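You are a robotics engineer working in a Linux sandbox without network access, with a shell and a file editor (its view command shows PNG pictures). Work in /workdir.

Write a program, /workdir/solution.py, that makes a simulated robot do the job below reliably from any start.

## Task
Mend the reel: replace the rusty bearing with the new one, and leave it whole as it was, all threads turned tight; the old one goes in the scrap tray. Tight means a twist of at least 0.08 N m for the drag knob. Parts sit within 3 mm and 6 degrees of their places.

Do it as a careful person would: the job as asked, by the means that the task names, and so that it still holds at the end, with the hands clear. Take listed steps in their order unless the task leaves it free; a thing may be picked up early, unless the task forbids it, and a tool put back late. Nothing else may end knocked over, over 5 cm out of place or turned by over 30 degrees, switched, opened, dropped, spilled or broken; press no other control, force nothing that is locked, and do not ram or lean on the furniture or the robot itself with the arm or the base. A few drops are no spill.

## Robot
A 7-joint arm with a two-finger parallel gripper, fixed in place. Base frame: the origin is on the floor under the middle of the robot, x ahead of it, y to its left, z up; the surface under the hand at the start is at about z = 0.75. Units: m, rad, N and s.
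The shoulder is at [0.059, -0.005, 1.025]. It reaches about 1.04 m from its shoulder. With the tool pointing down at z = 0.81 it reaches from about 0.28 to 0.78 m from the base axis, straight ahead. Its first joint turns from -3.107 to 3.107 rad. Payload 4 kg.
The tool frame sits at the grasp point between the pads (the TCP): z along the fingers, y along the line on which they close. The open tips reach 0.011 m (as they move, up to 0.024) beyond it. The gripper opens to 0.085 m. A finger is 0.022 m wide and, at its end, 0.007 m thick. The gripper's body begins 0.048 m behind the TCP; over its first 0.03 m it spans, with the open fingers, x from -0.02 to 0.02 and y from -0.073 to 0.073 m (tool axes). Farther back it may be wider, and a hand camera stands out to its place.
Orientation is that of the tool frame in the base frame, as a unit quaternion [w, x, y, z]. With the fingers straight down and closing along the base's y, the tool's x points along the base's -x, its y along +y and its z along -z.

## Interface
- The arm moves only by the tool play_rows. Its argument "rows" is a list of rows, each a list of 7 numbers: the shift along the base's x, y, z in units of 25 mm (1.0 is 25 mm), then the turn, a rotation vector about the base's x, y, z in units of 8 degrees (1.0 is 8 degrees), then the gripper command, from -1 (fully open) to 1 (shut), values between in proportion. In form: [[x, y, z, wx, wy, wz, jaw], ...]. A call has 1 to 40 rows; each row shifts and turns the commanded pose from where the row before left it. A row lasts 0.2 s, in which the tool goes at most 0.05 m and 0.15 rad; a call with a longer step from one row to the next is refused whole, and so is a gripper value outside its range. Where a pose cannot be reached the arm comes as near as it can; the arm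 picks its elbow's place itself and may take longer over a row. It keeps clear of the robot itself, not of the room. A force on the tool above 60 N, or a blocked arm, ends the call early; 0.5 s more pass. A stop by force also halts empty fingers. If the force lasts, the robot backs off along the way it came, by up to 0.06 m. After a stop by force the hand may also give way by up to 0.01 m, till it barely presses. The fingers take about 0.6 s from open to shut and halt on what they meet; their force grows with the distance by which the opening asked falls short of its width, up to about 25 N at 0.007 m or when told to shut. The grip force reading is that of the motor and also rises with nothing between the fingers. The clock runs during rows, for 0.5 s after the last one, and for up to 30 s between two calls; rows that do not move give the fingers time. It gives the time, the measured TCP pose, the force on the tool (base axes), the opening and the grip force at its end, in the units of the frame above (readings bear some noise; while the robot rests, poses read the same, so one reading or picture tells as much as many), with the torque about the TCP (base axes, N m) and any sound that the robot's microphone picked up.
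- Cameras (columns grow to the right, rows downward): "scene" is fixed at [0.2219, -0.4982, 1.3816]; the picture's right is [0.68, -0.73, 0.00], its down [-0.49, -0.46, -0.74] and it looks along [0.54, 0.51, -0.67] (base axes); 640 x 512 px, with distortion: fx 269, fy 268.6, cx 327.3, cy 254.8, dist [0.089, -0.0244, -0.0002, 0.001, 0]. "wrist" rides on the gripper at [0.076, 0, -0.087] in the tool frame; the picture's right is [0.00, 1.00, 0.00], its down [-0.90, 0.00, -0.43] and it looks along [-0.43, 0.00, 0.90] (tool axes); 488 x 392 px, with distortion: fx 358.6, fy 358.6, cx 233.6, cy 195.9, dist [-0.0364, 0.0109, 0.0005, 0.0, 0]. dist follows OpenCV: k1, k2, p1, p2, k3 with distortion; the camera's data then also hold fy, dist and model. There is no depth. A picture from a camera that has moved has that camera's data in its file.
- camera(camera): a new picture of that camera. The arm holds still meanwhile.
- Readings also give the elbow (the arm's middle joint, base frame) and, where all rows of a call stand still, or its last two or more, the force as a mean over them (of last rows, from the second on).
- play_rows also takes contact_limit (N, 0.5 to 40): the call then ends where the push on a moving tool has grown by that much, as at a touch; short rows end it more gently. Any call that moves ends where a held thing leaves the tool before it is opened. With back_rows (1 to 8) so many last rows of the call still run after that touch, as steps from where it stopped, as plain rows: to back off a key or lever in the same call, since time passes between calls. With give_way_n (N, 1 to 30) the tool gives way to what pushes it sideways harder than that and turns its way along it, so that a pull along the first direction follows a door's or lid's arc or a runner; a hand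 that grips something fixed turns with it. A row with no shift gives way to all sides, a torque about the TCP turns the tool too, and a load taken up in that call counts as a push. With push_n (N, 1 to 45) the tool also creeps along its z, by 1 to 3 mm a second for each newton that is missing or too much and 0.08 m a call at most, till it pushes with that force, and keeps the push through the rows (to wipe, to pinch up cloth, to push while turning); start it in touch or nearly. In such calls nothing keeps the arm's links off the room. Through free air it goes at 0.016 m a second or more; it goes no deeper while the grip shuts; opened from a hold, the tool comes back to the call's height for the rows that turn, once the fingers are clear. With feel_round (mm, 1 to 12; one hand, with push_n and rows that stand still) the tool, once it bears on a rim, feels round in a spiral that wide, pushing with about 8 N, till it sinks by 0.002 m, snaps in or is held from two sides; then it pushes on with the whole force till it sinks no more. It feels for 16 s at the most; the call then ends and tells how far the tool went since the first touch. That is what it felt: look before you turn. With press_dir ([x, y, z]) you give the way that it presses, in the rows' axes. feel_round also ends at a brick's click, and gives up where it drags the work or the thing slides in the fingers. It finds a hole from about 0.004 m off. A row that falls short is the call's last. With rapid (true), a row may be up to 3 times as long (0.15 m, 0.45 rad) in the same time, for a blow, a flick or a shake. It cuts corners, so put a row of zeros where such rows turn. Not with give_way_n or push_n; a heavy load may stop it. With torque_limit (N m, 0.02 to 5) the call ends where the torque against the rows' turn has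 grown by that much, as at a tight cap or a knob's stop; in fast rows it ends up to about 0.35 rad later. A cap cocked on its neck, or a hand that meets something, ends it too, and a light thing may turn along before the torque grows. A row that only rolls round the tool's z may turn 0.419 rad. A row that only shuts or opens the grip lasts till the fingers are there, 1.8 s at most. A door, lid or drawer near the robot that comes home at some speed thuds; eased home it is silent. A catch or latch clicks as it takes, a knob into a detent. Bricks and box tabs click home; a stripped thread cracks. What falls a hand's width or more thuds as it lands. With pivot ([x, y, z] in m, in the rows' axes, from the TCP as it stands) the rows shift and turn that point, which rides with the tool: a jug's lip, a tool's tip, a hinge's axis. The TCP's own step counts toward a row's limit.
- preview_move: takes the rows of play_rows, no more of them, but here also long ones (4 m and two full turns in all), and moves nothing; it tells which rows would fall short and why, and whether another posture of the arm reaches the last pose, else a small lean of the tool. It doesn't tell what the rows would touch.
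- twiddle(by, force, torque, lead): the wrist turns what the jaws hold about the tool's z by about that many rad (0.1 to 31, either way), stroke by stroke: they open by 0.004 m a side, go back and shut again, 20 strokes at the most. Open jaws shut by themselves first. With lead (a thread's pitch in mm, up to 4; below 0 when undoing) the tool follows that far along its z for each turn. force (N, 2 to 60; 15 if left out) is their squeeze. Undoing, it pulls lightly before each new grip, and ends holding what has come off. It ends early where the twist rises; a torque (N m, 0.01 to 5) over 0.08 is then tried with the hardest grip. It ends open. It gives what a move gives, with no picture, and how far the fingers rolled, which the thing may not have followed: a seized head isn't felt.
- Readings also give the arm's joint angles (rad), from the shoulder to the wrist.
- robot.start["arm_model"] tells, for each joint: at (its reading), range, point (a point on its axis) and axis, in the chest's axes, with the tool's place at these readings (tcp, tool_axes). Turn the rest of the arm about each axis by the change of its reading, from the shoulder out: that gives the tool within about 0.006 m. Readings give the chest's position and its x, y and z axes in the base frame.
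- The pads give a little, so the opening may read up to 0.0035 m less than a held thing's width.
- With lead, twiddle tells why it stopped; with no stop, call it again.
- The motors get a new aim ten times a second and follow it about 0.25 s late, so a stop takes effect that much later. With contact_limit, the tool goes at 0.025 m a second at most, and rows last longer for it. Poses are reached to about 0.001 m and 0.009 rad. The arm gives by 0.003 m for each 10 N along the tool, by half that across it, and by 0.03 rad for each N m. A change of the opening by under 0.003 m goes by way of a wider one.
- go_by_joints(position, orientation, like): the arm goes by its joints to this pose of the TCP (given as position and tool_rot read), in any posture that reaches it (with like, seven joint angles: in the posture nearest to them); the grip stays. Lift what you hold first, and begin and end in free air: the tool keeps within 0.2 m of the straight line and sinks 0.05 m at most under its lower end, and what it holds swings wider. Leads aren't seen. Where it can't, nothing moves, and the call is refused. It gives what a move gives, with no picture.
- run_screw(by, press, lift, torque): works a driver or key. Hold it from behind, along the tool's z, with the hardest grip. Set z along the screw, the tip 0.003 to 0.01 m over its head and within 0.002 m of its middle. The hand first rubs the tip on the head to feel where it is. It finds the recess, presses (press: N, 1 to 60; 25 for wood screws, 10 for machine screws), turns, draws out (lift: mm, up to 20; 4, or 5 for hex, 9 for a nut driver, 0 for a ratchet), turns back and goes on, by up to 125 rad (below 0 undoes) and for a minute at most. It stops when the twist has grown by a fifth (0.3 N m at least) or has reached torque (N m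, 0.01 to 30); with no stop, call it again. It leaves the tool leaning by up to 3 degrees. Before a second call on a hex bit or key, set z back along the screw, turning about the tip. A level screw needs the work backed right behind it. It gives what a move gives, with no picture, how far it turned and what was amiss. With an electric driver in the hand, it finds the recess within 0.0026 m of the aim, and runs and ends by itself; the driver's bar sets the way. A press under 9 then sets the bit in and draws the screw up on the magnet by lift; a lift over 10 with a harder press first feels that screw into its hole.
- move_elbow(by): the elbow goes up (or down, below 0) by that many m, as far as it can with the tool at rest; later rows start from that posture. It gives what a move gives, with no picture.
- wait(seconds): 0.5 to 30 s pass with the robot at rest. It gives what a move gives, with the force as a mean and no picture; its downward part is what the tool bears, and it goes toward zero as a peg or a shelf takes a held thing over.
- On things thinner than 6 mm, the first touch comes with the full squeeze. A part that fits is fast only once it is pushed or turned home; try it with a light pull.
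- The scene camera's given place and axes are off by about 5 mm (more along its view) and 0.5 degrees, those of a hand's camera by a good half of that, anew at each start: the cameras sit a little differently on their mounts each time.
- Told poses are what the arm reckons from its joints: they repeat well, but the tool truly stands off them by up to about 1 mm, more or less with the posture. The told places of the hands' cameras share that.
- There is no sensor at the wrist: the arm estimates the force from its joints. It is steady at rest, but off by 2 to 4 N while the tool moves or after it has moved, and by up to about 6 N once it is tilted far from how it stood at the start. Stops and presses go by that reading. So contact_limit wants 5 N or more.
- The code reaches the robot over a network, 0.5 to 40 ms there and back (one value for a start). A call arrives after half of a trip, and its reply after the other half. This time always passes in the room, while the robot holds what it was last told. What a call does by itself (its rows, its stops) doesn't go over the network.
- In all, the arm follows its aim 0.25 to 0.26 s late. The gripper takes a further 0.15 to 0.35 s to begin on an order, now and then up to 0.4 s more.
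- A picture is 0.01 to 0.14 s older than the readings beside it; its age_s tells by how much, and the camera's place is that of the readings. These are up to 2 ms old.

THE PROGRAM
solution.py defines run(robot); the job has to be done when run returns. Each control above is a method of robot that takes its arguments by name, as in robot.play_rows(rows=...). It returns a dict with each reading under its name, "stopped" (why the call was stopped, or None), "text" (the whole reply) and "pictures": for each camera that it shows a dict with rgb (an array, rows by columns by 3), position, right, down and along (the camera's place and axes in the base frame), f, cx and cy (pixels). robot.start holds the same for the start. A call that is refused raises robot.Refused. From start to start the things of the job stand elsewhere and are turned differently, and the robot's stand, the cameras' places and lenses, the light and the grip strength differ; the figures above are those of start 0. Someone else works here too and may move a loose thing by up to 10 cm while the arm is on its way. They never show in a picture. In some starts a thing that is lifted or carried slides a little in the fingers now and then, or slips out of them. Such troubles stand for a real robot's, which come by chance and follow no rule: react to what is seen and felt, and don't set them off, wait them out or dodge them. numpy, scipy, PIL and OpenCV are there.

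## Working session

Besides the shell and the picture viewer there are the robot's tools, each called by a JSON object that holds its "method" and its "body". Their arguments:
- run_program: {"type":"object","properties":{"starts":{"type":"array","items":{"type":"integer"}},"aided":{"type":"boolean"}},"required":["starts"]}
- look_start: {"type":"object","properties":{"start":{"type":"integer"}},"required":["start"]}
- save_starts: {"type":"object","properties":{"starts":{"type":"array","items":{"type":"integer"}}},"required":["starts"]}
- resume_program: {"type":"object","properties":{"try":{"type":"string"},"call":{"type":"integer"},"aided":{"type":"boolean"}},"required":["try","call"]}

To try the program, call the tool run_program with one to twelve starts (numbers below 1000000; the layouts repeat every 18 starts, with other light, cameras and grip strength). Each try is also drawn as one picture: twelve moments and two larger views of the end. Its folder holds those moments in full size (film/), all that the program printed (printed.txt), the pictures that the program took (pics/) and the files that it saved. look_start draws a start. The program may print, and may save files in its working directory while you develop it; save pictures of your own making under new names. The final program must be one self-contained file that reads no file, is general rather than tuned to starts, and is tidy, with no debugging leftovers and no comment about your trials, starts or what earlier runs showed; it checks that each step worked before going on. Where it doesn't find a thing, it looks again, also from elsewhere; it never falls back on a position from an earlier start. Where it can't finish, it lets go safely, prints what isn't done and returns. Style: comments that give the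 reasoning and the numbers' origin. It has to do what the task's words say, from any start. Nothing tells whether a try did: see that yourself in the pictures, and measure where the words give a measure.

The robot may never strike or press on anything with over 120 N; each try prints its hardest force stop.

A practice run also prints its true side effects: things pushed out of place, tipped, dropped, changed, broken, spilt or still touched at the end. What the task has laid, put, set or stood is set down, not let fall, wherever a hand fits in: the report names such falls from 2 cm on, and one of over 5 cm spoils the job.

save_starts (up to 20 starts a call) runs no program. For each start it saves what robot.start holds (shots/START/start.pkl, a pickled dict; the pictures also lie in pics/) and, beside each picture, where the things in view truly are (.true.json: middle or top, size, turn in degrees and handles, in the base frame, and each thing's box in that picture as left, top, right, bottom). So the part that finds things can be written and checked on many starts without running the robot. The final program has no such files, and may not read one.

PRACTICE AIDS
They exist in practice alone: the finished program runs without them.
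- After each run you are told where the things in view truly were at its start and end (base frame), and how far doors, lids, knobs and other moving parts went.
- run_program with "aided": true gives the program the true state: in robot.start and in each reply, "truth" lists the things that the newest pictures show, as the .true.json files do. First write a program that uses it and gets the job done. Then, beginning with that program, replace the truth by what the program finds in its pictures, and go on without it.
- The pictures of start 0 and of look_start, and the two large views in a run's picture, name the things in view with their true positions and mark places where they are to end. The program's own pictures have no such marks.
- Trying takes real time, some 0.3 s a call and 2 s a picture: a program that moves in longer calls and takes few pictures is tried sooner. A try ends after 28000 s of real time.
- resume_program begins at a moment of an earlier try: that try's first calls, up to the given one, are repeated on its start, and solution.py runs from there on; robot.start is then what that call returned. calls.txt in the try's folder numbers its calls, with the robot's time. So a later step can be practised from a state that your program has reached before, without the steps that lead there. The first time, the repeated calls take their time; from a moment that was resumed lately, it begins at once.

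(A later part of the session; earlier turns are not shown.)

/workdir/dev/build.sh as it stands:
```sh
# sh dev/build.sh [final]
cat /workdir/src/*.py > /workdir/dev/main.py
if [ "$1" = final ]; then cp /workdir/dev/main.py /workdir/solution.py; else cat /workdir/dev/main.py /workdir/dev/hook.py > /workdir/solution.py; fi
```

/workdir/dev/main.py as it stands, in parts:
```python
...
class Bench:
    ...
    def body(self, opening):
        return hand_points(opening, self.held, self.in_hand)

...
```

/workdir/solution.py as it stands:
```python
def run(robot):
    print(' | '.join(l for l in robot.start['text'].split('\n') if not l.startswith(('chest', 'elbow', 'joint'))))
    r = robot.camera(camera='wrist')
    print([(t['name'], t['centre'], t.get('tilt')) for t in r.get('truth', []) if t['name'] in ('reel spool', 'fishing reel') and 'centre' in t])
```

{"method": "resume_program", "body": {"try": "043_start6018", "call": 79, "aided": true}}

```text
start 6018: the program ran to its end; ended at 177 s after 1 calls; force stops 0; side effects: none; picture: runs/046_start6018/film.png
truly, at the start (base frame, m): new bearing middle [0.61, -0.285, 0.771], turned -90.0 degrees; reel spool middle [0.575, -0.42, 0.89], turned -90.0 degrees; drag knob middle [0.575, -0.42, 0.927], turned -90.0 degrees; scrap tray top [0.51, -0.555, 0.764], turned -90.0 degrees; fishing reel middle [0.589, -0.417, 0.842], turned -90.0 degrees; reel work board middle [0.565, -0.42, 0.761], turned -90.0 degrees
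truly, at the end (base frame, m): new bearing middle [0.61, -0.285, 0.771], turned -90.0 degrees; reel spool middle [0.576, -0.42, 0.89], turned -90.0 degrees; drag knob middle [0.483, -0.481, 0.773], turned -90.0 degrees; scrap tray top [0.51, -0.555, 0.764], turned -90.0 degrees; fishing reel middle [0.589, -0.417, 0.842], turned -90.0 degrees; reel work board middle [0.565, -0.42, 0.761], turned -90.0 degrees; scrap tray middle [0.51, -0.555, 0.768], turned -90.0 degrees; scale hook middle [0.731, -0.433, 0.757], turned to -0.1 degrees (shut -100.0, open 100.0); scale ring middle [0.757, -0.434, 0.764], turned to 15.1 degrees (shut -100.0, open 100.0); load stem middle [0.768, -0.434, 0.764], slid to -0.0 (shut -0.001, open 0.006); battery lid middle [0.8, -0.435, 0.778], turned to -0.0 degrees (shut 0.0, open 120.0); fish scale middle [0.855, -0.435, 0.764], turned -91.0 degrees; shad lure middle [0.834, -0.219, 0.757], turned -99.0 degrees; small link pack middle [0.867, -0.285, 0.754], turned -77.0 degrees; computer mouse middle [0.927, -0.573, 0.771], turned -80.0 degrees; mouse pad middle [0.909, -0.595, 0.751], turned -91.0 degrees
truly, parts that move: scale hook turns from -100 (shut) to 100 (open) degrees: -0.1 at the start, -0.1 to -0.1 on the way, -0.1 at the end; battery lid turns from 0 (shut) to 120 (open) degrees: -0 at the start, -0 to -0 on the way, -0 at the end; scale power button slides from 0 (shut) to 2 (open) mm: -0 at the start, -0 to -0 on the way, -0 at the end; scale zero button slides from 0 (shut) to 2 (open) mm: -0 at the start, -0 to -0 on the way, -0 at the end; scale unit button slides from 0 (shut) to 2 (open) mm: -0 at the start, -0 to -0 on the way, -0 at the end; scale ring turns from -100 (shut) to 100 (open) degrees: 15.1 at the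 start, 15.1 to 15.1 on the way, 15.1 at the end; load stem slides from -1 (shut) to 6 (open) mm: -0 at the start, -0 to -0 on the way, -0 at the end; link pack lid turns from 0 (shut) to 170 (open) degrees: -0 at the start, -0 to -0 on the way, -0 at the end
time_s: 177.2 | position: [0.575, -0.4212, 0.9489] | tool_rot: [0.001, 0.707, 0.707, 0.004] | contact_force: [0.2, 0.1, -1.2] | wrist_torque: [0.08, 0.09, -0.13] | opening: 0.0 | finger_force: 24.3 | stopped in row 24: the held thing left the tool; the commanded pose is now the measured one
[('reel spool', [0.576, -0.42, 0.89], 0), ('fishing reel', [0.589, -0.417, 0.842], 0)]
```

```bash
cd /workdir && sh dev/build.sh final && python3 - <<'E'
import ast, difflib, glob
def norm(files):
    src=''.join(open(f).read() for f in sorted(files)); t=ast.parse(src)
    for n in ast.walk(t):
        if isinstance(n,(ast.FunctionDef,ast.ClassDef,ast.Module)) and n.body and isinstance(n.body[0],ast.Expr) and isinstance(getattr(n.body[0],'value',None),ast.Constant):
            n.body=n.body[1:] or [ast.Pass()]
    return ast.unparse(t).split('\n')
a=norm(glob.glob('/tmp/src_v5/[ace]*.py')); b=norm(glob.glob('src/[ace]*.py'))
for l in difflib.unified_diff(a,b,n=0,lineterm=''):
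    if not l.startswith('@@'): print(l[:190])
E
```

```text
--- 
+++ 
-class Slipped(Exception):
-    pass
+class Slipped(Failed):
+
+    def __init__(self):
+        super().__init__('a part was not properly in the hand')
-
-    @property
-    def tilt(self):
-        return np.degrees(np.arccos(np.clip(self.R[2, 2], -1, 1)))
-KNOB = Part('drag knob', (Outline(block((-14.2, 14.2), (-2.3, 2.3), (2.8, 13), (2.8, 23.2), (2, 25.2), (0, 26)), 'red', True),), posts((0, 0, 18, 26)), 180, seat=0.154, grip=0.0395, width=0
-CONE = Outline(lathe((18, 0), (15, 11)), 'gold', False)
-SPOOL = Part('spool', (Outline(lathe((28, 43.8), (28, 47.5)), 'gold', True), Outline(lathe((4.15, 48)), 'gold', False)), posts((0, 0, 29, 48)), 0, seat=0.106, grip=0.041, width=0.053, clear
+CONE = Outline(lathe((18, 0), (15, 11)), 'grey', True)
+WING = Outline(block((-14.2, 14.2), (-2.3, 2.3), (2.8, 13), (2.8, 23.2), (2, 25.2), (0, 26)), 'red', True)
+KNOB = Part('drag knob', (WING,), posts((0, 0, 18, 26)), 180, seat=0.154, grip=0.0395, width=0.01, clear=0.048)
+FLANGE = Outline(lathe((28, 43.8), (28, 47.5)), 'gold', True)
+SPOOL = Part('spool', (FLANGE, Outline(lathe((4.15, 48)), 'gold', False)), posts((0, 0, 29, 48)), 0, seat=0.106, grip=0.041, width=0.053, clear=0.075)
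-        return np.r_[self.aim.p, self.yaw, self.pitch]
+        return np.r_[self.aim.p, self.yaw]
-        R = self.aim.R
-        wound = middle_yaw(self.aim.p) + np.degrees(reading['joint angles'][6])
-        self.yaw = nearest(np.degrees(np.arctan2(-R[0, 1], R[1, 1])), wound, 360)
-        self.pitch = np.degrees(np.arctan2(-R[2, 0], R[2, 2]))
+        self.yaw = nearest(self.aim.yaw, middle_yaw(self.aim.p) + np.degrees(reading['joint angles'][6]), 360)
-        if not np.allclose(self.aim.R, turn('ZY', state[3:]), rtol=0, atol=1e-06):
+        if not np.allclose(self.aim.R, turn('z', self.yaw), rtol=0, atol=1e-06):
-            goal = np.r_[leg.get('xy', state[:2]), leg.get('z', state[2]), leg.get('yaw', state[3]), leg.get('pitch', state[4])]
+            goal = np.r_[leg.get('xy', state[:2]), leg.get('z', state[2]), leg.get('yaw', state[3])]
-            change = goal - state
-            rolls_only = not change[[0, 1, 2, 4]].any() and goal[4] == 0
-            count = max(np.linalg.norm(change[:3]) / leg.get('step', 0.04), np.linalg.norm(change[3:]) / (22.5 if rolls_only else 8))
+            shift = np.linalg.norm(goal[:3] - state[:3])
+            count = max(shift / leg.get('step', 0.04), abs(goal[3] - state[3]) / (8 if shift else 22.5))
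-                aim = Pose(pose[:3], turn('ZY', pose[3:]))
+                aim = Pose(pose[:3], turn('z', pose[3]))
-        self.yaw, self.pitch = state[3:]
+        self.yaw = state[3]
-                    self.aim, (self.yaw, self.pitch) = (Pose(state[:3], turn('ZY', state[3:])), state[3:])
+                    self.aim, self.yaw = (Pose(state[:3], turn('z', state[3])), state[3])
-    def grip_yaw(self, part, blocked=()):
+    def grip_yaw(self, part, blocked):
-            elif part in self.on_shaft or (self.find(self.look(), part) and alike(part, self.where(part), pose, 0.003)):
+            elif part in self.on_shaft:
+                return
+            elif self.find(self.look(), part) and alike(part, self.where(part), pose, 0.003):
-        self.on_shaft[KNOB] = self.on_shaft[KNOB].nudged([0, 0, PITCH * turned / 360, 0, 0, np.radians(turned)])
+        self.on_shaft[KNOB] = self.on_shaft[KNOB] @ Pose([0, 0, PITCH * turned / 360], turn('z', turned))
-                    options.append((room - cost - 1e-05 * abs(yaw - usual), xy, yaw))
+                    options.append((room - cost - 3e-05 * abs(yaw - usual), xy, yaw))
-        mishaps = (Failed, Slipped, self.robot.Refused)
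+        mishaps = (Failed, self.robot.Refused)
```

```bash
cd /workdir && ls runs | cut -c1-3 | uniq -c | tr -s ' \n' ' '; echo; for r in runs/*/; do [ -f $r/trace.txt ] || continue; grep -q DROP $r/trace.txt || continue; echo "$(basename $r): $(grep -E "DROP|LANDED" $r/trace.txt | sed 's/^ *[0-9]* *[0-9.]* //; s/move:[a-z]*\///; s/LANDED [a-z]* [a-z]*/->/; s/DROP//; s/ row / /; s/ of /\//' | tr '\n' ';' | cut -c1-170) $(grep -c 'is mended' $r/printed.txt)"; done; ls -d /tmp/src_v*; wc -l /tmp/src_v*/*.py | tail -1; grep -l stand_up /tmp/src_v*/*.py
```

```text
 1 002 1 003 1 004 1 005 1 006 1 007 1 008 1 009 1 010 1 011 3 012 8 013 1 014 3 015 10 016 1 017 12 018 1 019 12 020 10 021 12 029 12 030 8 031 1 032 1 033 8 034 1 035 1 036 1 037 1 038 1 039 12 040 1 041 1 042 12 043 1 044 1 045 1 046 
021_start130:  drag knob park 4/8;-> -493.6 87.4 -747.0 tilt 180; 0
021_start131:  drag knob park 2/17;-> -2.9 8.0 173.0 tilt 27; drag knob park 11/17;-> -85.9 111.0 11.0 tilt 122; 0
021_start132:  drag knob park 18/40;-> -162.6 -132.5 1.0 tilt 122; 0
021_start133:  drag knob park 6/8;-> -101.2 -64.3 13.0 tilt 0; spool park 7/10;-> -102.2 -12.3 24.0 tilt 180; 0
021_start134:  drag knob park 17/40;-> -106.7 -14.5 11.0 tilt 122; drag knob park 7/24;-> -233.7 223.5 -739.0 tilt 14; 0
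021_start136:  drag knob park 31/40;-> -74.5 -34.1 13.0 tilt 0; drag knob park 8/11;-> -88.5 -39.1 13.0 tilt 0; spool park 9/10;-> -73.5 113.9 24.0 tilt 0; spool refit 5/11;-> -76.5 11 0
021_start137:  drag knob park 9/18;-> -62.0 34.4 13.0 tilt 180; 0
021_start138:  drag knob park 6/17;-> 169.2 260.9 1.0 tilt 122; 0
021_start139:  drag knob park 13/18;-> -19.5 136.6 13.0 tilt 0; spool park 7/10;-> -89.5 127.6 24.0 tilt 0; spool refit 4/11;-> -67.5 113.6 24.0 tilt 0; spool refit 5/11;-> -66.5 109.6 1
031_start130:  drag knob park 6/8;-> -101.5 -68.6 13.0 tilt 0; spool park 3/10;-> -101.5 76.4 24.0 tilt 180; 0
031_start131:  drag knob park 11/17;-> -62.8 95.0 11.0 tilt 122; 0
031_start132:  drag knob park 3/8;-> -66.4 -43.3 13.0 tilt 0; spool park 4/10;-> -1210.4 -461.3 -736.0 tilt 180; 0
031_start133:  drag knob park 7/8;-> -89.2 -57.2 13.0 tilt 0; spool park 7/10;-> -78.2 126.8 24.0 tilt 0; spool refit 2/11;-> -75.2 116.8 24.0 tilt 0; 1
031_start134:  drag knob park 5/8;-> -87.8 -57.5 13.0 tilt 0; spool park 9/10;-> -71.8 115.5 24.0 tilt 0; spool refit 10/11;-> -69.8 110.5 24.0 tilt 0; 1
031_start136:  drag knob park 4/8;-> -83.5 -35.0 11.0 tilt 122; drag knob park 2/39;-> -99.5 1.0 13.0 tilt 0; drag knob park 10/40;-> -98.5 -11.0 13.0 tilt 0; 1
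031_start137:  drag knob park 4/17;-> -15.0 15.5 167.0 tilt 0; 0
031_start138:  drag knob park 5/8;-> -112.8 -61.2 13.0 tilt 0; spool park 3/10;-> -1411.8 -200.2 -732.0 tilt 94; 0
034_start130:  drag knob park 6/8;-> -100.5 -68.6 13.0 tilt 0; spool park 3/10;-> 61.5 1.4 -732.0 tilt 94; 0
034_start131:  drag knob park 6/17;-> 259.2 40.0 3.0 tilt 0; 0
034_start136:  drag knob park 4/8;-> -454.5 -13.1 -747.0 tilt 0; 0
034_start137:  drag knob park 4/18;-> -164.1 98.7 1.0 tilt 122; drag knob park 26/30;-> -84.1 75.7 13.0 tilt 0; spool park 7/10;-> -81.1 -120.3 24.0 tilt 0; 1
034_start139:  drag knob park 5/17;-> 39.5 322.5 3.0 tilt 0; drag knob park 7/9;-> -4.5 198.5 8.0 tilt 18; spool park 8/10;-> -87.5 122.5 24.0 tilt 0; 1
034_start162:  drag knob park 9/17;-> -11.3 97.0 13.0 tilt 0; drag knob park 6/11;-> 26.7 107.0 11.0 tilt 122; drag knob park 14/22;-> -63.3 272.0 1.0 tilt 122; 0
034_start163:  drag knob park 3/8;-> -60.2 -147.5 15.0 tilt 122; drag knob park 32/40;-> -92.2 -47.5 13.0 tilt 0; drag knob park 15/35;-> -91.2 -52.5 13.0 tilt 0; 1
034_start164:  drag knob park 7/8;-> -89.6 -60.0 13.0 tilt 0; drag knob park 23/37;-> -82.6 -30.0 13.0 tilt 0; drag knob park 25/40;-> -85.6 -48.0 13.0 tilt 0; 1
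/tmp/src_v1
/tmp/src_v2
/tmp/src_v3
/tmp/src_v4
/tmp/src_v5
/tmp/src_v6
/tmp/src_v7
/tmp/src_v8
/tmp/src_v9
 10326 total
/tmp/src_v6/e_job.py
/tmp/src_v7/e_job.py
```

```bash
cd /workdir && cat > solution.py <<'E'
def run(robot):
    held = robot.start
    free = robot.play_rows(rows=[[0, 0, 0, 0, 0, 0, 0.0]] * 4)
    print('TWIST held', held['wrist_torque'][2], 'let go', free['wrist_torque'][2], 'difference', round(held['wrist_torque'][2] - free['wrist_torque'][2], 2), 'opening', held['opening'])
E
for s in 6014 6015 6016 6017 6018 6019 6020 6021 6022 6023; do echo -n "$s: "; grep camera runs/043_start$s/calls.txt | tail -1 | awk '{print $1-2}'; done
```

```text
6014: 200
6015: 185
6016: 183
6017: 183
6018: 194
6019: 215
6020: 185
6021: 183
6022: 187
6023: 184
```

{"method": "resume_program", "body": {"try": "043_start6014", "call": 200}}

```text
start 6014: the program ran to its end; ended at 391 s after 1 calls; force stops 0; side effects: none; picture: runs/047_start6014/film.png
truly, at the start (base frame, m): new bearing middle [0.51, -0.135, 0.771], turned -90.0 degrees; reel spool middle [0.475, -0.27, 0.89], turned -90.0 degrees; drag knob middle [0.475, -0.27, 0.927], turned -90.0 degrees; scrap tray top [0.41, -0.405, 0.764], turned -90.0 degrees
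truly, at the end (base frame, m): reel spool middle [0.474, -0.27, 0.89], turned -90.0 degrees; drag knob middle [0.474, -0.27, 0.927], turned -90.0 degrees; rusty bearing middle [0.411, -0.405, 0.767], turned -89.0 degrees; scrap tray top [0.409, -0.405, 0.764], turned -90.0 degrees; fishing reel middle [0.488, -0.266, 0.842], turned -90.0 degrees; reel work board middle [0.464, -0.27, 0.761], turned -90.0 degrees; scrap tray middle [0.409, -0.405, 0.768], turned -90.0 degrees; scale hook middle [0.631, -0.283, 0.757], turned to -0.1 degrees (shut -100.0, open 100.0); scale ring middle [0.657, -0.284, 0.764], turned to 15.1 degrees (shut -100.0, open 100.0); load stem middle [0.668, -0.284, 0.764], slid to -0.0 (shut -0.001, open 0.006); battery lid middle [0.7, -0.285, 0.778], turned to -0.0 degrees (shut 0.0, open 120.0); fish scale middle [0.755, -0.285, 0.764], turned -91.0 degrees; shad lure middle [0.734, -0.069, 0.757], turned -99.0 degrees; small link pack middle [0.767, -0.135, 0.754], turned -77.0 degrees; link pack lid middle [0.803, -0.129, 0.76], turned to -0.0 degrees (shut 0.0, open 170.0); computer mouse middle [0.828, -0.423, 0.771], turned -80.0 degrees
truly, parts that move: scale hook turns from -100 (shut) to 100 (open) degrees: -0.1 at the start, -0.1 to -0.1 on the way, -0.1 at the end; battery lid turns from 0 (shut) to 120 (open) degrees: -0 at the start, -0 to -0 on the way, -0 at the end; link pack lid turns from 0 (shut) to 170 (open) degrees: -0 at the start, -0 to -0 on the way, -0 at the end; scale ring turns from -100 (shut) to 100 (open) degrees: 15.1 at the start, 15.1 to 15.1 on the way, 15.1 at the end; load stem slides from -1 (shut) to 6 (open) mm: -0 at the start, -0 to -0 on the way, -0 at the end
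TWIST held 0.23 let go 0.09 difference 0.14 opening 0.0112
```

{"method": "resume_program", "body": {"try": "043_start6015", "call": 185}}

```text
start 6015: the program ran to its end; ended at 381 s after 1 calls; force stops 0; side effects: none; picture: runs/048_start6015/film.png
truly, at the start (base frame, m): new bearing middle [0.56, -0.235, 0.771], turned -90.0 degrees; reel spool middle [0.525, -0.37, 0.89], turned -90.0 degrees; drag knob middle [0.525, -0.37, 0.927], turned -90.0 degrees; scrap tray top [0.46, -0.505, 0.764], turned -90.0 degrees; fishing reel middle [0.539, -0.366, 0.842], turned -90.0 degrees; reel work board middle [0.515, -0.37, 0.761], turned -90.0 degrees
truly, at the end (base frame, m): reel spool middle [0.525, -0.369, 0.89], turned -91.0 degrees; drag knob middle [0.524, -0.369, 0.927], turned -90.0 degrees; rusty bearing middle [0.459, -0.503, 0.767], turned -89.0 degrees; scrap tray top [0.46, -0.505, 0.764], turned -90.0 degrees; fishing reel middle [0.538, -0.366, 0.842], turned -90.0 degrees; reel work board middle [0.515, -0.37, 0.761], turned -90.0 degrees; scrap tray middle [0.46, -0.505, 0.768], turned -90.0 degrees; scale hook middle [0.681, -0.383, 0.757], turned to -0.1 degrees (shut -100.0, open 100.0); scale ring middle [0.707, -0.384, 0.764], turned to 15.1 degrees (shut -100.0, open 100.0); load stem middle [0.718, -0.384, 0.764], slid to -0.0 (shut -0.001, open 0.006); battery lid middle [0.75, -0.384, 0.778], turned to -0.0 degrees (shut 0.0, open 120.0); fish scale middle [0.805, -0.385, 0.764], turned -91.0 degrees; shad lure middle [0.784, -0.169, 0.757], turned -99.0 degrees; small link pack middle [0.817, -0.234, 0.754], turned -77.0 degrees; link pack lid middle [0.853, -0.229, 0.76], turned to -0.0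 degrees (shut 0.0, open 170.0); computer mouse middle [0.878, -0.523, 0.771], turned -80.0 degrees
truly, parts that move: scale hook turns from -100 (shut) to 100 (open) degrees: -0.1 at the start, -0.1 to -0.1 on the way, -0.1 at the end; battery lid turns from 0 (shut) to 120 (open) degrees: -0 at the start, -0 to -0 on the way, -0 at the end; scale power button slides from 0 (shut) to 2 (open) mm: -0 at the start, -0 to -0 on the way, -0 at the end; scale zero button slides from 0 (shut) to 2 (open) mm: -0 at the start, -0 to -0 on the way, -0 at the end; scale unit button slides from 0 (shut) to 2 (open) mm: -0 at the start, -0 to -0 on the way, -0 at the end; scale ring turns from -100 (shut) to 100 (open) degrees: 15.1 at the start, 15.1 to 15.1 on the way, 15.1 at the end; load stem slides from -1 (shut) to 6 (open) mm: -0 at the start, -0 to -0 on the way, -0 at the end; link pack lid turns from 0 (shut) to 170 (open) degrees: -0 at the start, -0 to -0 on the way, -0 at the end
TWIST held 0.43 let go 0.06 difference 0.37 opening 0.0112
```

{"method": "resume_program", "body": {"try": "043_start6016", "call": 183}}

```text
start 6016: the program ran to its end; ended at 378 s after 1 calls; force stops 0; side effects: none; picture: runs/049_start6016/film.png
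truly, at the start (base frame, m): new bearing middle [0.56, -0.235, 0.771], turned -90.0 degrees; reel spool middle [0.525, -0.37, 0.89], turned -90.0 degrees; drag knob middle [0.525, -0.37, 0.927], turned -90.0 degrees; scrap tray top [0.46, -0.505, 0.764], turned -90.0 degrees; fishing reel middle [0.539, -0.366, 0.842], turned -90.0 degrees; scrap tray middle [0.46, -0.505, 0.768], turned -90.0 degrees; reel work board middle [0.515, -0.37, 0.761], turned -90.0 degrees
truly, at the end (base frame, m): reel spool middle [0.526, -0.37, 0.89], turned -90.0 degrees; drag knob middle [0.526, -0.37, 0.927], turned -90.0 degrees; rusty bearing middle [0.462, -0.503, 0.767], turned -90.0 degrees; scrap tray top [0.46, -0.505, 0.764], turned -90.0 degrees; fishing reel middle [0.54, -0.366, 0.842], turned -90.0 degrees; reel work board middle [0.515, -0.37, 0.761], turned -90.0 degrees; scrap tray middle [0.46, -0.505, 0.768], turned -90.0 degrees; scale hook middle [0.681, -0.383, 0.757], turned to -0.1 degrees (shut -100.0, open 100.0); scale ring middle [0.707, -0.384, 0.764], turned to 15.1 degrees (shut -100.0, open 100.0); load stem middle [0.718, -0.384, 0.764], slid to -0.0 (shut -0.001, open 0.006); battery lid middle [0.75, -0.384, 0.778], turned to -0.0 degrees (shut 0.0, open 120.0); fish scale middle [0.805, -0.385, 0.764], turned -91.0 degrees; computer mouse middle [0.878, -0.523, 0.771], turned -80.0 degrees; mouse pad middle [0.86, -0.544, 0.751], turned -90.0 degrees; leaflet middle [0.583, -0.788, 0.883], turned -92.0 degrees
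truly, parts that move: scale hook turns from -100 (shut) to 100 (open) degrees: -0.1 at the start, -0.1 to -0.1 on the way, -0.1 at the end; battery lid turns from 0 (shut) to 120 (open) degrees: -0 at the start, -0 to -0 on the way, -0 at the end; scale power button slides from 0 (shut) to 2 (open) mm: -0 at the start, -0 to -0 on the way, -0 at the end; scale zero button slides from 0 (shut) to 2 (open) mm: -0 at the start, -0 to -0 on the way, -0 at the end; scale unit button slides from 0 (shut) to 2 (open) mm: -0 at the start, -0 to -0 on the way, -0 at the end; scale ring turns from -100 (shut) to 100 (open) degrees: 15.1 at the start, 15.1 to 15.1 on the way, 15.1 at the end; load stem slides from -1 (shut) to 6 (open) mm: -0 at the start, -0 to -0 on the way, -0 at the end
TWIST held 0.32 let go 0.07 difference 0.25 opening 0.0112
```

{"method": "resume_program", "body": {"try": "043_start6017", "call": 183}}

```text
start 6017: the program ran to its end; ended at 430 s after 1 calls; force stops 0; side effects: none; picture: runs/050_start6017/film.png
truly, at the start (base frame, m): new bearing middle [0.66, -0.235, 0.771], turned -90.0 degrees; reel spool middle [0.625, -0.37, 0.89], turned -90.0 degrees; drag knob middle [0.625, -0.37, 0.927], turned -90.0 degrees; scrap tray top [0.56, -0.505, 0.764], turned -90.0 degrees
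truly, at the end (base frame, m): reel spool middle [0.624, -0.37, 0.89], turned -91.0 degrees; drag knob middle [0.624, -0.37, 0.927], turned -90.0 degrees; rusty bearing middle [0.561, -0.502, 0.767], turned -90.0 degrees; scrap tray top [0.56, -0.505, 0.764], turned -90.0 degrees; fishing reel middle [0.638, -0.366, 0.842], turned -90.0 degrees; reel work board middle [0.615, -0.37, 0.761], turned -90.0 degrees; scrap tray middle [0.56, -0.505, 0.768], turned -90.0 degrees; scale hook middle [0.781, -0.383, 0.757], turned to -0.1 degrees (shut -100.0, open 100.0); scale ring middle [0.807, -0.384, 0.764], turned to 15.1 degrees (shut -100.0, open 100.0); load stem middle [0.818, -0.384, 0.764], slid to -0.0 (shut -0.001, open 0.006); battery lid middle [0.85, -0.385, 0.778], turned to -0.0 degrees (shut 0.0, open 120.0); fish scale middle [0.905, -0.385, 0.764], turned -91.0 degrees; computer mouse middle [0.977, -0.523, 0.771], turned -80.0 degrees; mouse pad middle [0.959, -0.545, 0.751], turned -91.0 degrees; leaflet middle [0.635, -0.784, 0.883], turned -91.0 degrees
truly, parts that move: scale hook turns from -100 (shut) to 100 (open) degrees: -0.1 at the start, -0.1 to -0.1 on the way, -0.1 at the end; battery lid turns from 0 (shut) to 120 (open) degrees: -0 at the start, -0 to -0 on the way, -0 at the end; link pack lid turns from 0 (shut) to 170 (open) degrees: -0 at the start, -0 to -0 on the way, -0 at the end; scale ring turns from -100 (shut) to 100 (open) degrees: 15.1 at the start, 15.1 to 15.1 on the way, 15.1 at the end; load stem slides from -1 (shut) to 6 (open) mm: -0 at the start, -0 to -0 on the way, -0 at the end
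TWIST held 0.42 let go 0.13 difference 0.29 opening 0.0112
```

{"method": "resume_program", "body": {"try": "043_start6018", "call": 194}}

```text
start 6018: the program ran to its end; ended at 425 s after 1 calls; force stops 0; side effects: none; picture: runs/051_start6018/film.png
truly, at the start (base frame, m): new bearing middle [0.61, -0.285, 0.771], turned -90.0 degrees; reel spool middle [0.575, -0.42, 0.89], turned -90.0 degrees; drag knob middle [0.575, -0.42, 0.927], turned -90.0 degrees; scrap tray top [0.51, -0.555, 0.764], turned -90.0 degrees; fishing reel middle [0.589, -0.417, 0.842], turned -90.0 degrees; reel work board middle [0.565, -0.42, 0.761], turned -90.0 degrees
truly, at the end (base frame, m): reel spool middle [0.575, -0.42, 0.89], turned -90.0 degrees; drag knob middle [0.575, -0.42, 0.927], turned -90.0 degrees; rusty bearing middle [0.51, -0.553, 0.767], turned -90.0 degrees; scrap tray top [0.51, -0.555, 0.764], turned -90.0 degrees; fishing reel middle [0.589, -0.416, 0.842], turned -90.0 degrees; reel work board middle [0.565, -0.42, 0.761], turned -90.0 degrees; scrap tray middle [0.51, -0.555, 0.768], turned -90.0 degrees; scale hook middle [0.731, -0.433, 0.757], turned to -0.1 degrees (shut -100.0, open 100.0); scale ring middle [0.757, -0.434, 0.764], turned to 15.1 degrees (shut -100.0, open 100.0); load stem middle [0.768, -0.434, 0.764], slid to -0.0 (shut -0.001, open 0.006); battery lid middle [0.8, -0.435, 0.778], turned to -0.0 degrees (shut 0.0, open 120.0); fish scale middle [0.855, -0.435, 0.764], turned -91.0 degrees; shad lure middle [0.834, -0.219, 0.757], turned -99.0 degrees; computer mouse middle [0.927, -0.573, 0.771], turned -80.0 degrees; mouse pad middle [0.909, -0.595, 0.751], turned -91.0 degrees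; leaflet middle [0.574, -0.834, 0.883], turned -92.0 degrees
truly, parts that move: scale hook turns from -100 (shut) to 100 (open) degrees: -0.1 at the start, -0.1 to -0.1 on the way, -0.1 at the end; battery lid turns from 0 (shut) to 120 (open) degrees: -0 at the start, -0 to -0 on the way, -0 at the end; scale ring turns from -100 (shut) to 100 (open) degrees: 15.1 at the start, 15.1 to 15.1 on the way, 15.1 at the end; load stem slides from -1 (shut) to 6 (open) mm: -0 at the start, -0 to -0 on the way, -0 at the end
TWIST held 0.28 let go -0.04 difference 0.32 opening 0.0113
```

{"method": "resume_program", "body": {"try": "043_start6019", "call": 215}}

```text
start 6019: the program ran to its end; ended at 444 s after 1 calls; force stops 0; side effects: none; picture: runs/052_start6019/film.png
truly, at the start (base frame, m): new bearing middle [0.56, -0.135, 0.771], turned -90.0 degrees; reel spool middle [0.525, -0.27, 0.89], turned -90.0 degrees; drag knob middle [0.525, -0.27, 0.927], turned -90.0 degrees; scrap tray top [0.46, -0.405, 0.764], turned -90.0 degrees
truly, at the end (base frame, m): reel spool middle [0.526, -0.27, 0.89], turned -89.0 degrees; drag knob middle [0.526, -0.27, 0.927], turned 90.0 degrees; rusty bearing middle [0.461, -0.404, 0.767], turned -89.0 degrees; scrap tray top [0.461, -0.405, 0.764], turned -90.0 degrees; fishing reel middle [0.54, -0.267, 0.842], turned -90.0 degrees; reel work board middle [0.515, -0.27, 0.761], turned -90.0 degrees; scrap tray middle [0.461, -0.405, 0.768], turned -90.0 degrees; scale hook middle [0.681, -0.283, 0.757], turned to -0.1 degrees (shut -100.0, open 100.0); scale ring middle [0.707, -0.284, 0.764], turned to 15.1 degrees (shut -100.0, open 100.0); load stem middle [0.718, -0.284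, 0.764], slid to -0.0 (shut -0.001, open 0.006); battery lid middle [0.75, -0.285, 0.778], turned to -0.0 degrees (shut 0.0, open 120.0); fish scale middle [0.805, -0.285, 0.764], turned -91.0 degrees; small link pack middle [0.817, -0.135, 0.754], turned -77.0 degrees; computer mouse middle [0.878, -0.423, 0.771], turned -80.0 degrees; mouse pad middle [0.859, -0.445, 0.751], turned -91.0 degrees; leaflet middle [0.518, -0.682, 0.883], turned -93.0 degrees
truly, parts that move: scale hook turns from -100 (shut) to 100 (open) degrees: -0.1 at the start, -0.1 to -0.1 on the way, -0.1 at the end; battery lid turns from 0 (shut) to 120 (open) degrees: -0 at the start, -0 to -0 on the way, -0 at the end; link pack lid turns from 0 (shut) to 170 (open) degrees: -0 at the start, -0 to -0 on the way, -0 at the end; scale ring turns from -100 (shut) to 100 (open) degrees: 15.1 at the start, 15.1 to 15.1 on the way, 15.1 at the end; load stem slides from -1 (shut) to 6 (open) mm: -0 at the start, -0 to -0 on the way, -0 at the end
TWIST held 0.35 let go 0.05 difference 0.3 opening 0.0111
```

{"method": "resume_program", "body": {"try": "043_start6020", "call": 185}}

```text
start 6020: the program ran to its end; ended at 393 s after 1 calls; force stops 0; side effects: none; picture: runs/053_start6020/film.png
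truly, at the start (base frame, m): new bearing middle [0.61, -0.235, 0.771], turned -90.0 degrees; reel spool middle [0.575, -0.37, 0.89], turned -90.0 degrees; drag knob middle [0.575, -0.37, 0.927], turned -90.0 degrees; scrap tray top [0.51, -0.505, 0.764], turned -90.0 degrees
truly, at the end (base frame, m): reel spool middle [0.575, -0.37, 0.89], turned -90.0 degrees; drag knob middle [0.575, -0.37, 0.927], turned -90.0 degrees; rusty bearing middle [0.509, -0.505, 0.767], turned -90.0 degrees; scrap tray top [0.51, -0.505, 0.764], turned -90.0 degrees; fishing reel middle [0.589, -0.367, 0.842], turned -90.0 degrees; reel work board middle [0.565, -0.37, 0.761], turned -90.0 degrees; scrap tray middle [0.51, -0.505, 0.768], turned -90.0 degrees; scale hook middle [0.731, -0.383, 0.757], turned to -0.1 degrees (shut -100.0, open 100.0); scale ring middle [0.757, -0.384, 0.764], turned to 15.1 degrees (shut -100.0, open 100.0); load stem middle [0.768, -0.384, 0.764], slid to -0.0 (shut -0.001, open 0.006); battery lid middle [0.8, -0.385, 0.778], turned to -0.0 degrees (shut 0.0, open 120.0); fish scale middle [0.855, -0.385, 0.764], turned -91.0 degrees; shad lure middle [0.834, -0.169, 0.757], turned -99.0 degrees; small link pack middle [0.867, -0.235, 0.754], turned -77.0 degrees; link pack lid middle [0.903, -0.23, 0.76], turned to -0.0 degrees (shut 0.0, open 170.0); computer mouse middle [0.927, -0.523, 0.771], turned -80.0 degrees
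truly, parts that move: battery lid turns from 0 (shut) to 120 (open) degrees: -0 at the start, -0 to -0 on the way, -0 at the end; link pack lid turns from 0 (shut) to 170 (open) degrees: -0 at the start, -0 to -0 on the way, -0 at the end; scale hook turns from -100 (shut) to 100 (open) degrees: -0.1 at the start, -0.1 to -0.1 on the way, -0.1 at the end; scale ring turns from -100 (shut) to 100 (open) degrees: 15.1 at the start, 15.1 to 15.1 on the way, 15.1 at the end; load stem slides from -1 (shut) to 6 (open) mm: -0 at the start, -0 to -0 on the way, -0 at the end
TWIST held 0.45 let go -0.02 difference 0.47 opening 0.0112
```

{"method": "resume_program", "body": {"try": "043_start6021", "call": 183}}

```text
start 6021: the program ran to its end; ended at 412 s after 1 calls; force stops 0; side effects: none; picture: runs/054_start6021/film.png
truly, at the start (base frame, m): new bearing middle [0.71, -0.135, 0.771], turned -90.0 degrees; reel spool middle [0.675, -0.27, 0.89], turned -90.0 degrees; drag knob middle [0.675, -0.27, 0.927], turned -90.0 degrees; scrap tray top [0.61, -0.405, 0.764], turned -90.0 degrees
truly, at the end (base frame, m): reel spool middle [0.674, -0.269, 0.89], turned -90.0 degrees; drag knob middle [0.674, -0.27, 0.927], turned -90.0 degrees; rusty bearing middle [0.608, -0.405, 0.767], turned -90.0 degrees; scrap tray top [0.609, -0.405, 0.764], turned -90.0 degrees; fishing reel middle [0.688, -0.266, 0.842], turned -90.0 degrees; reel work board middle [0.664, -0.27, 0.761], turned -90.0 degrees; scrap tray middle [0.609, -0.405, 0.768], turned -90.0 degrees; scale hook middle [0.831, -0.283, 0.757], turned to -0.1 degrees (shut -100.0, open 100.0); scale ring middle [0.857, -0.284, 0.764], turned to 15.1 degrees (shut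 -100.0, open 100.0); load stem middle [0.868, -0.284, 0.764], slid to -0.0 (shut -0.001, open 0.006); battery lid middle [0.9, -0.284, 0.778], turned to -0.0 degrees (shut 0.0, open 120.0); fish scale middle [0.955, -0.285, 0.764], turned -91.0 degrees; small link pack middle [0.967, -0.134, 0.754], turned -77.0 degrees; mouse pad middle [1.01, -0.444, 0.751], turned -90.0 degrees; leaflet middle [0.717, -0.682, 0.883], turned -91.0 degrees
truly, parts that move: scale hook turns from -100 (shut) to 100 (open) degrees: -0.1 at the start, -0.1 to -0.1 on the way, -0.1 at the end; battery lid turns from 0 (shut) to 120 (open) degrees: -0 at the start, -0 to -0 on the way, -0 at the end; scale ring turns from -100 (shut) to 100 (open) degrees: 15.1 at the start, 15.1 to 15.1 on the way, 15.1 at the end; load stem slides from -1 (shut) to 6 (open) mm: -0 at the start, -0 to -0 on the way, -0 at the end
TWIST held 0.69 let go 0.25 difference 0.44 opening 0.0111
```

{"method": "resume_program", "body": {"try": "043_start6022", "call": 187}}

```text
start 6022: the program ran to its end; ended at 415 s after 1 calls; force stops 0; side effects: none; picture: runs/055_start6022/film.png
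truly, at the start (base frame, m): new bearing middle [0.66, -0.185, 0.771], turned -90.0 degrees; reel spool middle [0.625, -0.32, 0.89], turned -90.0 degrees; drag knob middle [0.625, -0.32, 0.927], turned -90.0 degrees; scrap tray top [0.56, -0.455, 0.764], turned -90.0 degrees
truly, at the end (base frame, m): reel spool middle [0.624, -0.32, 0.89], turned -90.0 degrees; drag knob middle [0.624, -0.32, 0.927], turned 90.0 degrees; rusty bearing middle [0.559, -0.454, 0.767], turned -90.0 degrees; scrap tray top [0.559, -0.455, 0.764], turned -90.0 degrees; fishing reel middle [0.638, -0.316, 0.842], turned -90.0 degrees; reel work board middle [0.615, -0.32, 0.761], turned -90.0 degrees; scrap tray middle [0.559, -0.455, 0.768], turned -90.0 degrees; scale hook middle [0.781, -0.333, 0.757], turned to -0.1 degrees (shut -100.0, open 100.0); scale ring middle [0.807, -0.334, 0.764], turned to 15.1 degrees (shut -100.0, open 100.0); load stem middle [0.818, -0.334, 0.764], slid to -0.0 (shut -0.001, open 0.006); battery lid middle [0.85, -0.335, 0.778], turned to -0.0 degrees (shut 0.0, open 120.0); fish scale middle [0.905, -0.335, 0.764], turned -91.0 degrees; small link pack middle [0.917, -0.185, 0.754], turned -77.0 degrees; computer mouse middle [0.977, -0.473, 0.771], turned -80.0 degrees; mouse pad middle [0.959, -0.495, 0.751], turned -91.0 degrees; leaflet middle [0.647, -0.731, 0.883], turned -87.0 degrees
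truly, parts that move: battery lid turns from 0 (shut) to 120 (open) degrees: -0 at the start, -0 to -0 on the way, -0 at the end; link pack lid turns from 0 (shut) to 170 (open) degrees: -0 at the start, -0 to -0 on the way, -0 at the end; scale hook turns from -100 (shut) to 100 (open) degrees: -0.1 at the start, -0.1 to -0.1 on the way, -0.1 at the end; scale ring turns from -100 (shut) to 100 (open) degrees: 15.1 at the start, 15.1 to 15.1 on the way, 15.1 at the end; load stem slides from -1 (shut) to 6 (open) mm: -0 at the start, -0 to -0 on the way, -0 at the end
TWIST held 0.31 let go -0.06 difference 0.37 opening 0.0112
```

{"method": "resume_program", "body": {"try": "043_start6023", "call": 184}}

```text
start 6023: the program ran to its end; ended at 407 s after 1 calls; force stops 0; side effects: none; picture: runs/056_start6023/film.png
truly, at the start (base frame, m): new bearing middle [0.71, -0.135, 0.771], turned -90.0 degrees; reel spool middle [0.675, -0.27, 0.89], turned -90.0 degrees; drag knob middle [0.675, -0.27, 0.927], turned -90.0 degrees; scrap tray top [0.635, -0.099, 0.764], turned -166.0 degrees
truly, at the end (base frame, m): reel spool middle [0.674, -0.27, 0.89], turned -90.0 degrees; drag knob middle [0.674, -0.27, 0.927], turned -90.0 degrees; rusty bearing middle [0.634, -0.098, 0.767], turned -76.0 degrees; scrap tray top [0.635, -0.099, 0.764], turned -166.0 degrees; fishing reel middle [0.688, -0.266, 0.842], turned -90.0 degrees; reel work board middle [0.665, -0.27, 0.761], turned -90.0 degrees; scale hook middle [0.831, -0.283, 0.757], turned to -0.1 degrees (shut -100.0, open 100.0); scrap tray middle [0.635, -0.099, 0.768], turned -166.0 degrees; scale ring middle [0.857, -0.284, 0.764], turned to 15.1 degrees (shut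 -100.0, open 100.0); load stem middle [0.868, -0.284, 0.764], slid to -0.0 (shut -0.001, open 0.006); battery lid middle [0.9, -0.284, 0.778], turned to -0.0 degrees (shut 0.0, open 120.0); fish scale middle [0.955, -0.285, 0.764], turned -91.0 degrees; shad lure middle [0.934, -0.069, 0.757], turned -99.0 degrees; small link pack middle [0.967, -0.134, 0.754], turned -77.0 degrees; link pack lid middle [1.003, -0.129, 0.76], turned to -0.0 degrees (shut 0.0, open 170.0); computer mouse middle [1.028, -0.423, 0.771], turned -80.0 degrees
truly, parts that move: scale hook turns from -100 (shut) to 100 (open) degrees: -0.1 at the start, -0.1 to -0.1 on the way, -0.1 at the end; battery lid turns from 0 (shut) to 120 (open) degrees: -0 at the start, -0 to -0 on the way, -0 at the end; link pack lid turns from 0 (shut) to 170 (open) degrees: -0 at the start, -0 to -0 on the way, -0 at the end; scale ring turns from -100 (shut) to 100 (open) degrees: 15.1 at the start, 15.1 to 15.1 on the way, 15.1 at the end; load stem slides from -1 (shut) to 6 (open) mm: -0 at the start, -0 to -0 on the way, -0 at the end
TWIST held 0.38 let go 0.1 difference 0.28 opening 0.0115
```

```bash
cd /workdir && sh dev/build.sh final && cmp solution.py runs/043_start6023/solution.py && echo "identical to the file of the last 12 tries" && diff solution.py runs/040_start5000/solution.py; wc -l solution.py; python3 -c "import solution; print(callable(solution.run))"; grep -nE "truth|open\(|pickle|imread|imwrite|np\.load|TWIST" solution.py; tail -n 18 solution.py; for r in runs/040_* runs/043_*; do echo -n "${r##*start}:$(grep -c 'is mended' $r/printed.txt)/$(grep -c ' wait' $r/calls.txt) "; done
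```

```text
identical to the file of the last 12 tries
358d357
< 
1171 solution.py
True

def run(robot):
    job = Job(robot)
    steps = [("take the drag knob off", KNOB, job.park),
             ("take the spool off", SPOOL, job.park),
             ("put the rusty bearing in the tray", OLD, job.scrap),
             ("fit the new bearing", NEW, job.refit),
             ("put the spool back", SPOOL, job.refit),
             ("screw the drag knob tight", KNOB, job.refit)]
    try:
        job.survey()
        while steps:
            job.move(*steps[0][1:])
            steps.pop(0)
        print("The reel is mended, and the rusty bearing lies in the tray.")
    except (Failed, robot.Refused) as why:
        print(f"Stopped, because {why}. Not done: {'; '.join(step[0] for step in steps)}.")
    job.withdraw()
5000:1/0 5001:1/0 5002:1/0 5003:1/0 5004:1/0 5005:0/1 5006:1/1 5007:1/0 5008:1/0 5009:1/1 5010:1/0 5011:1/0 6012:1/1 6013:1/0 6014:1/1 6015:1/0 6016:1/0 6017:1/0 6018:1/1 6019:1/2 6020:1/0 6021:1/0 6022:1/0 6023:1/0 
```

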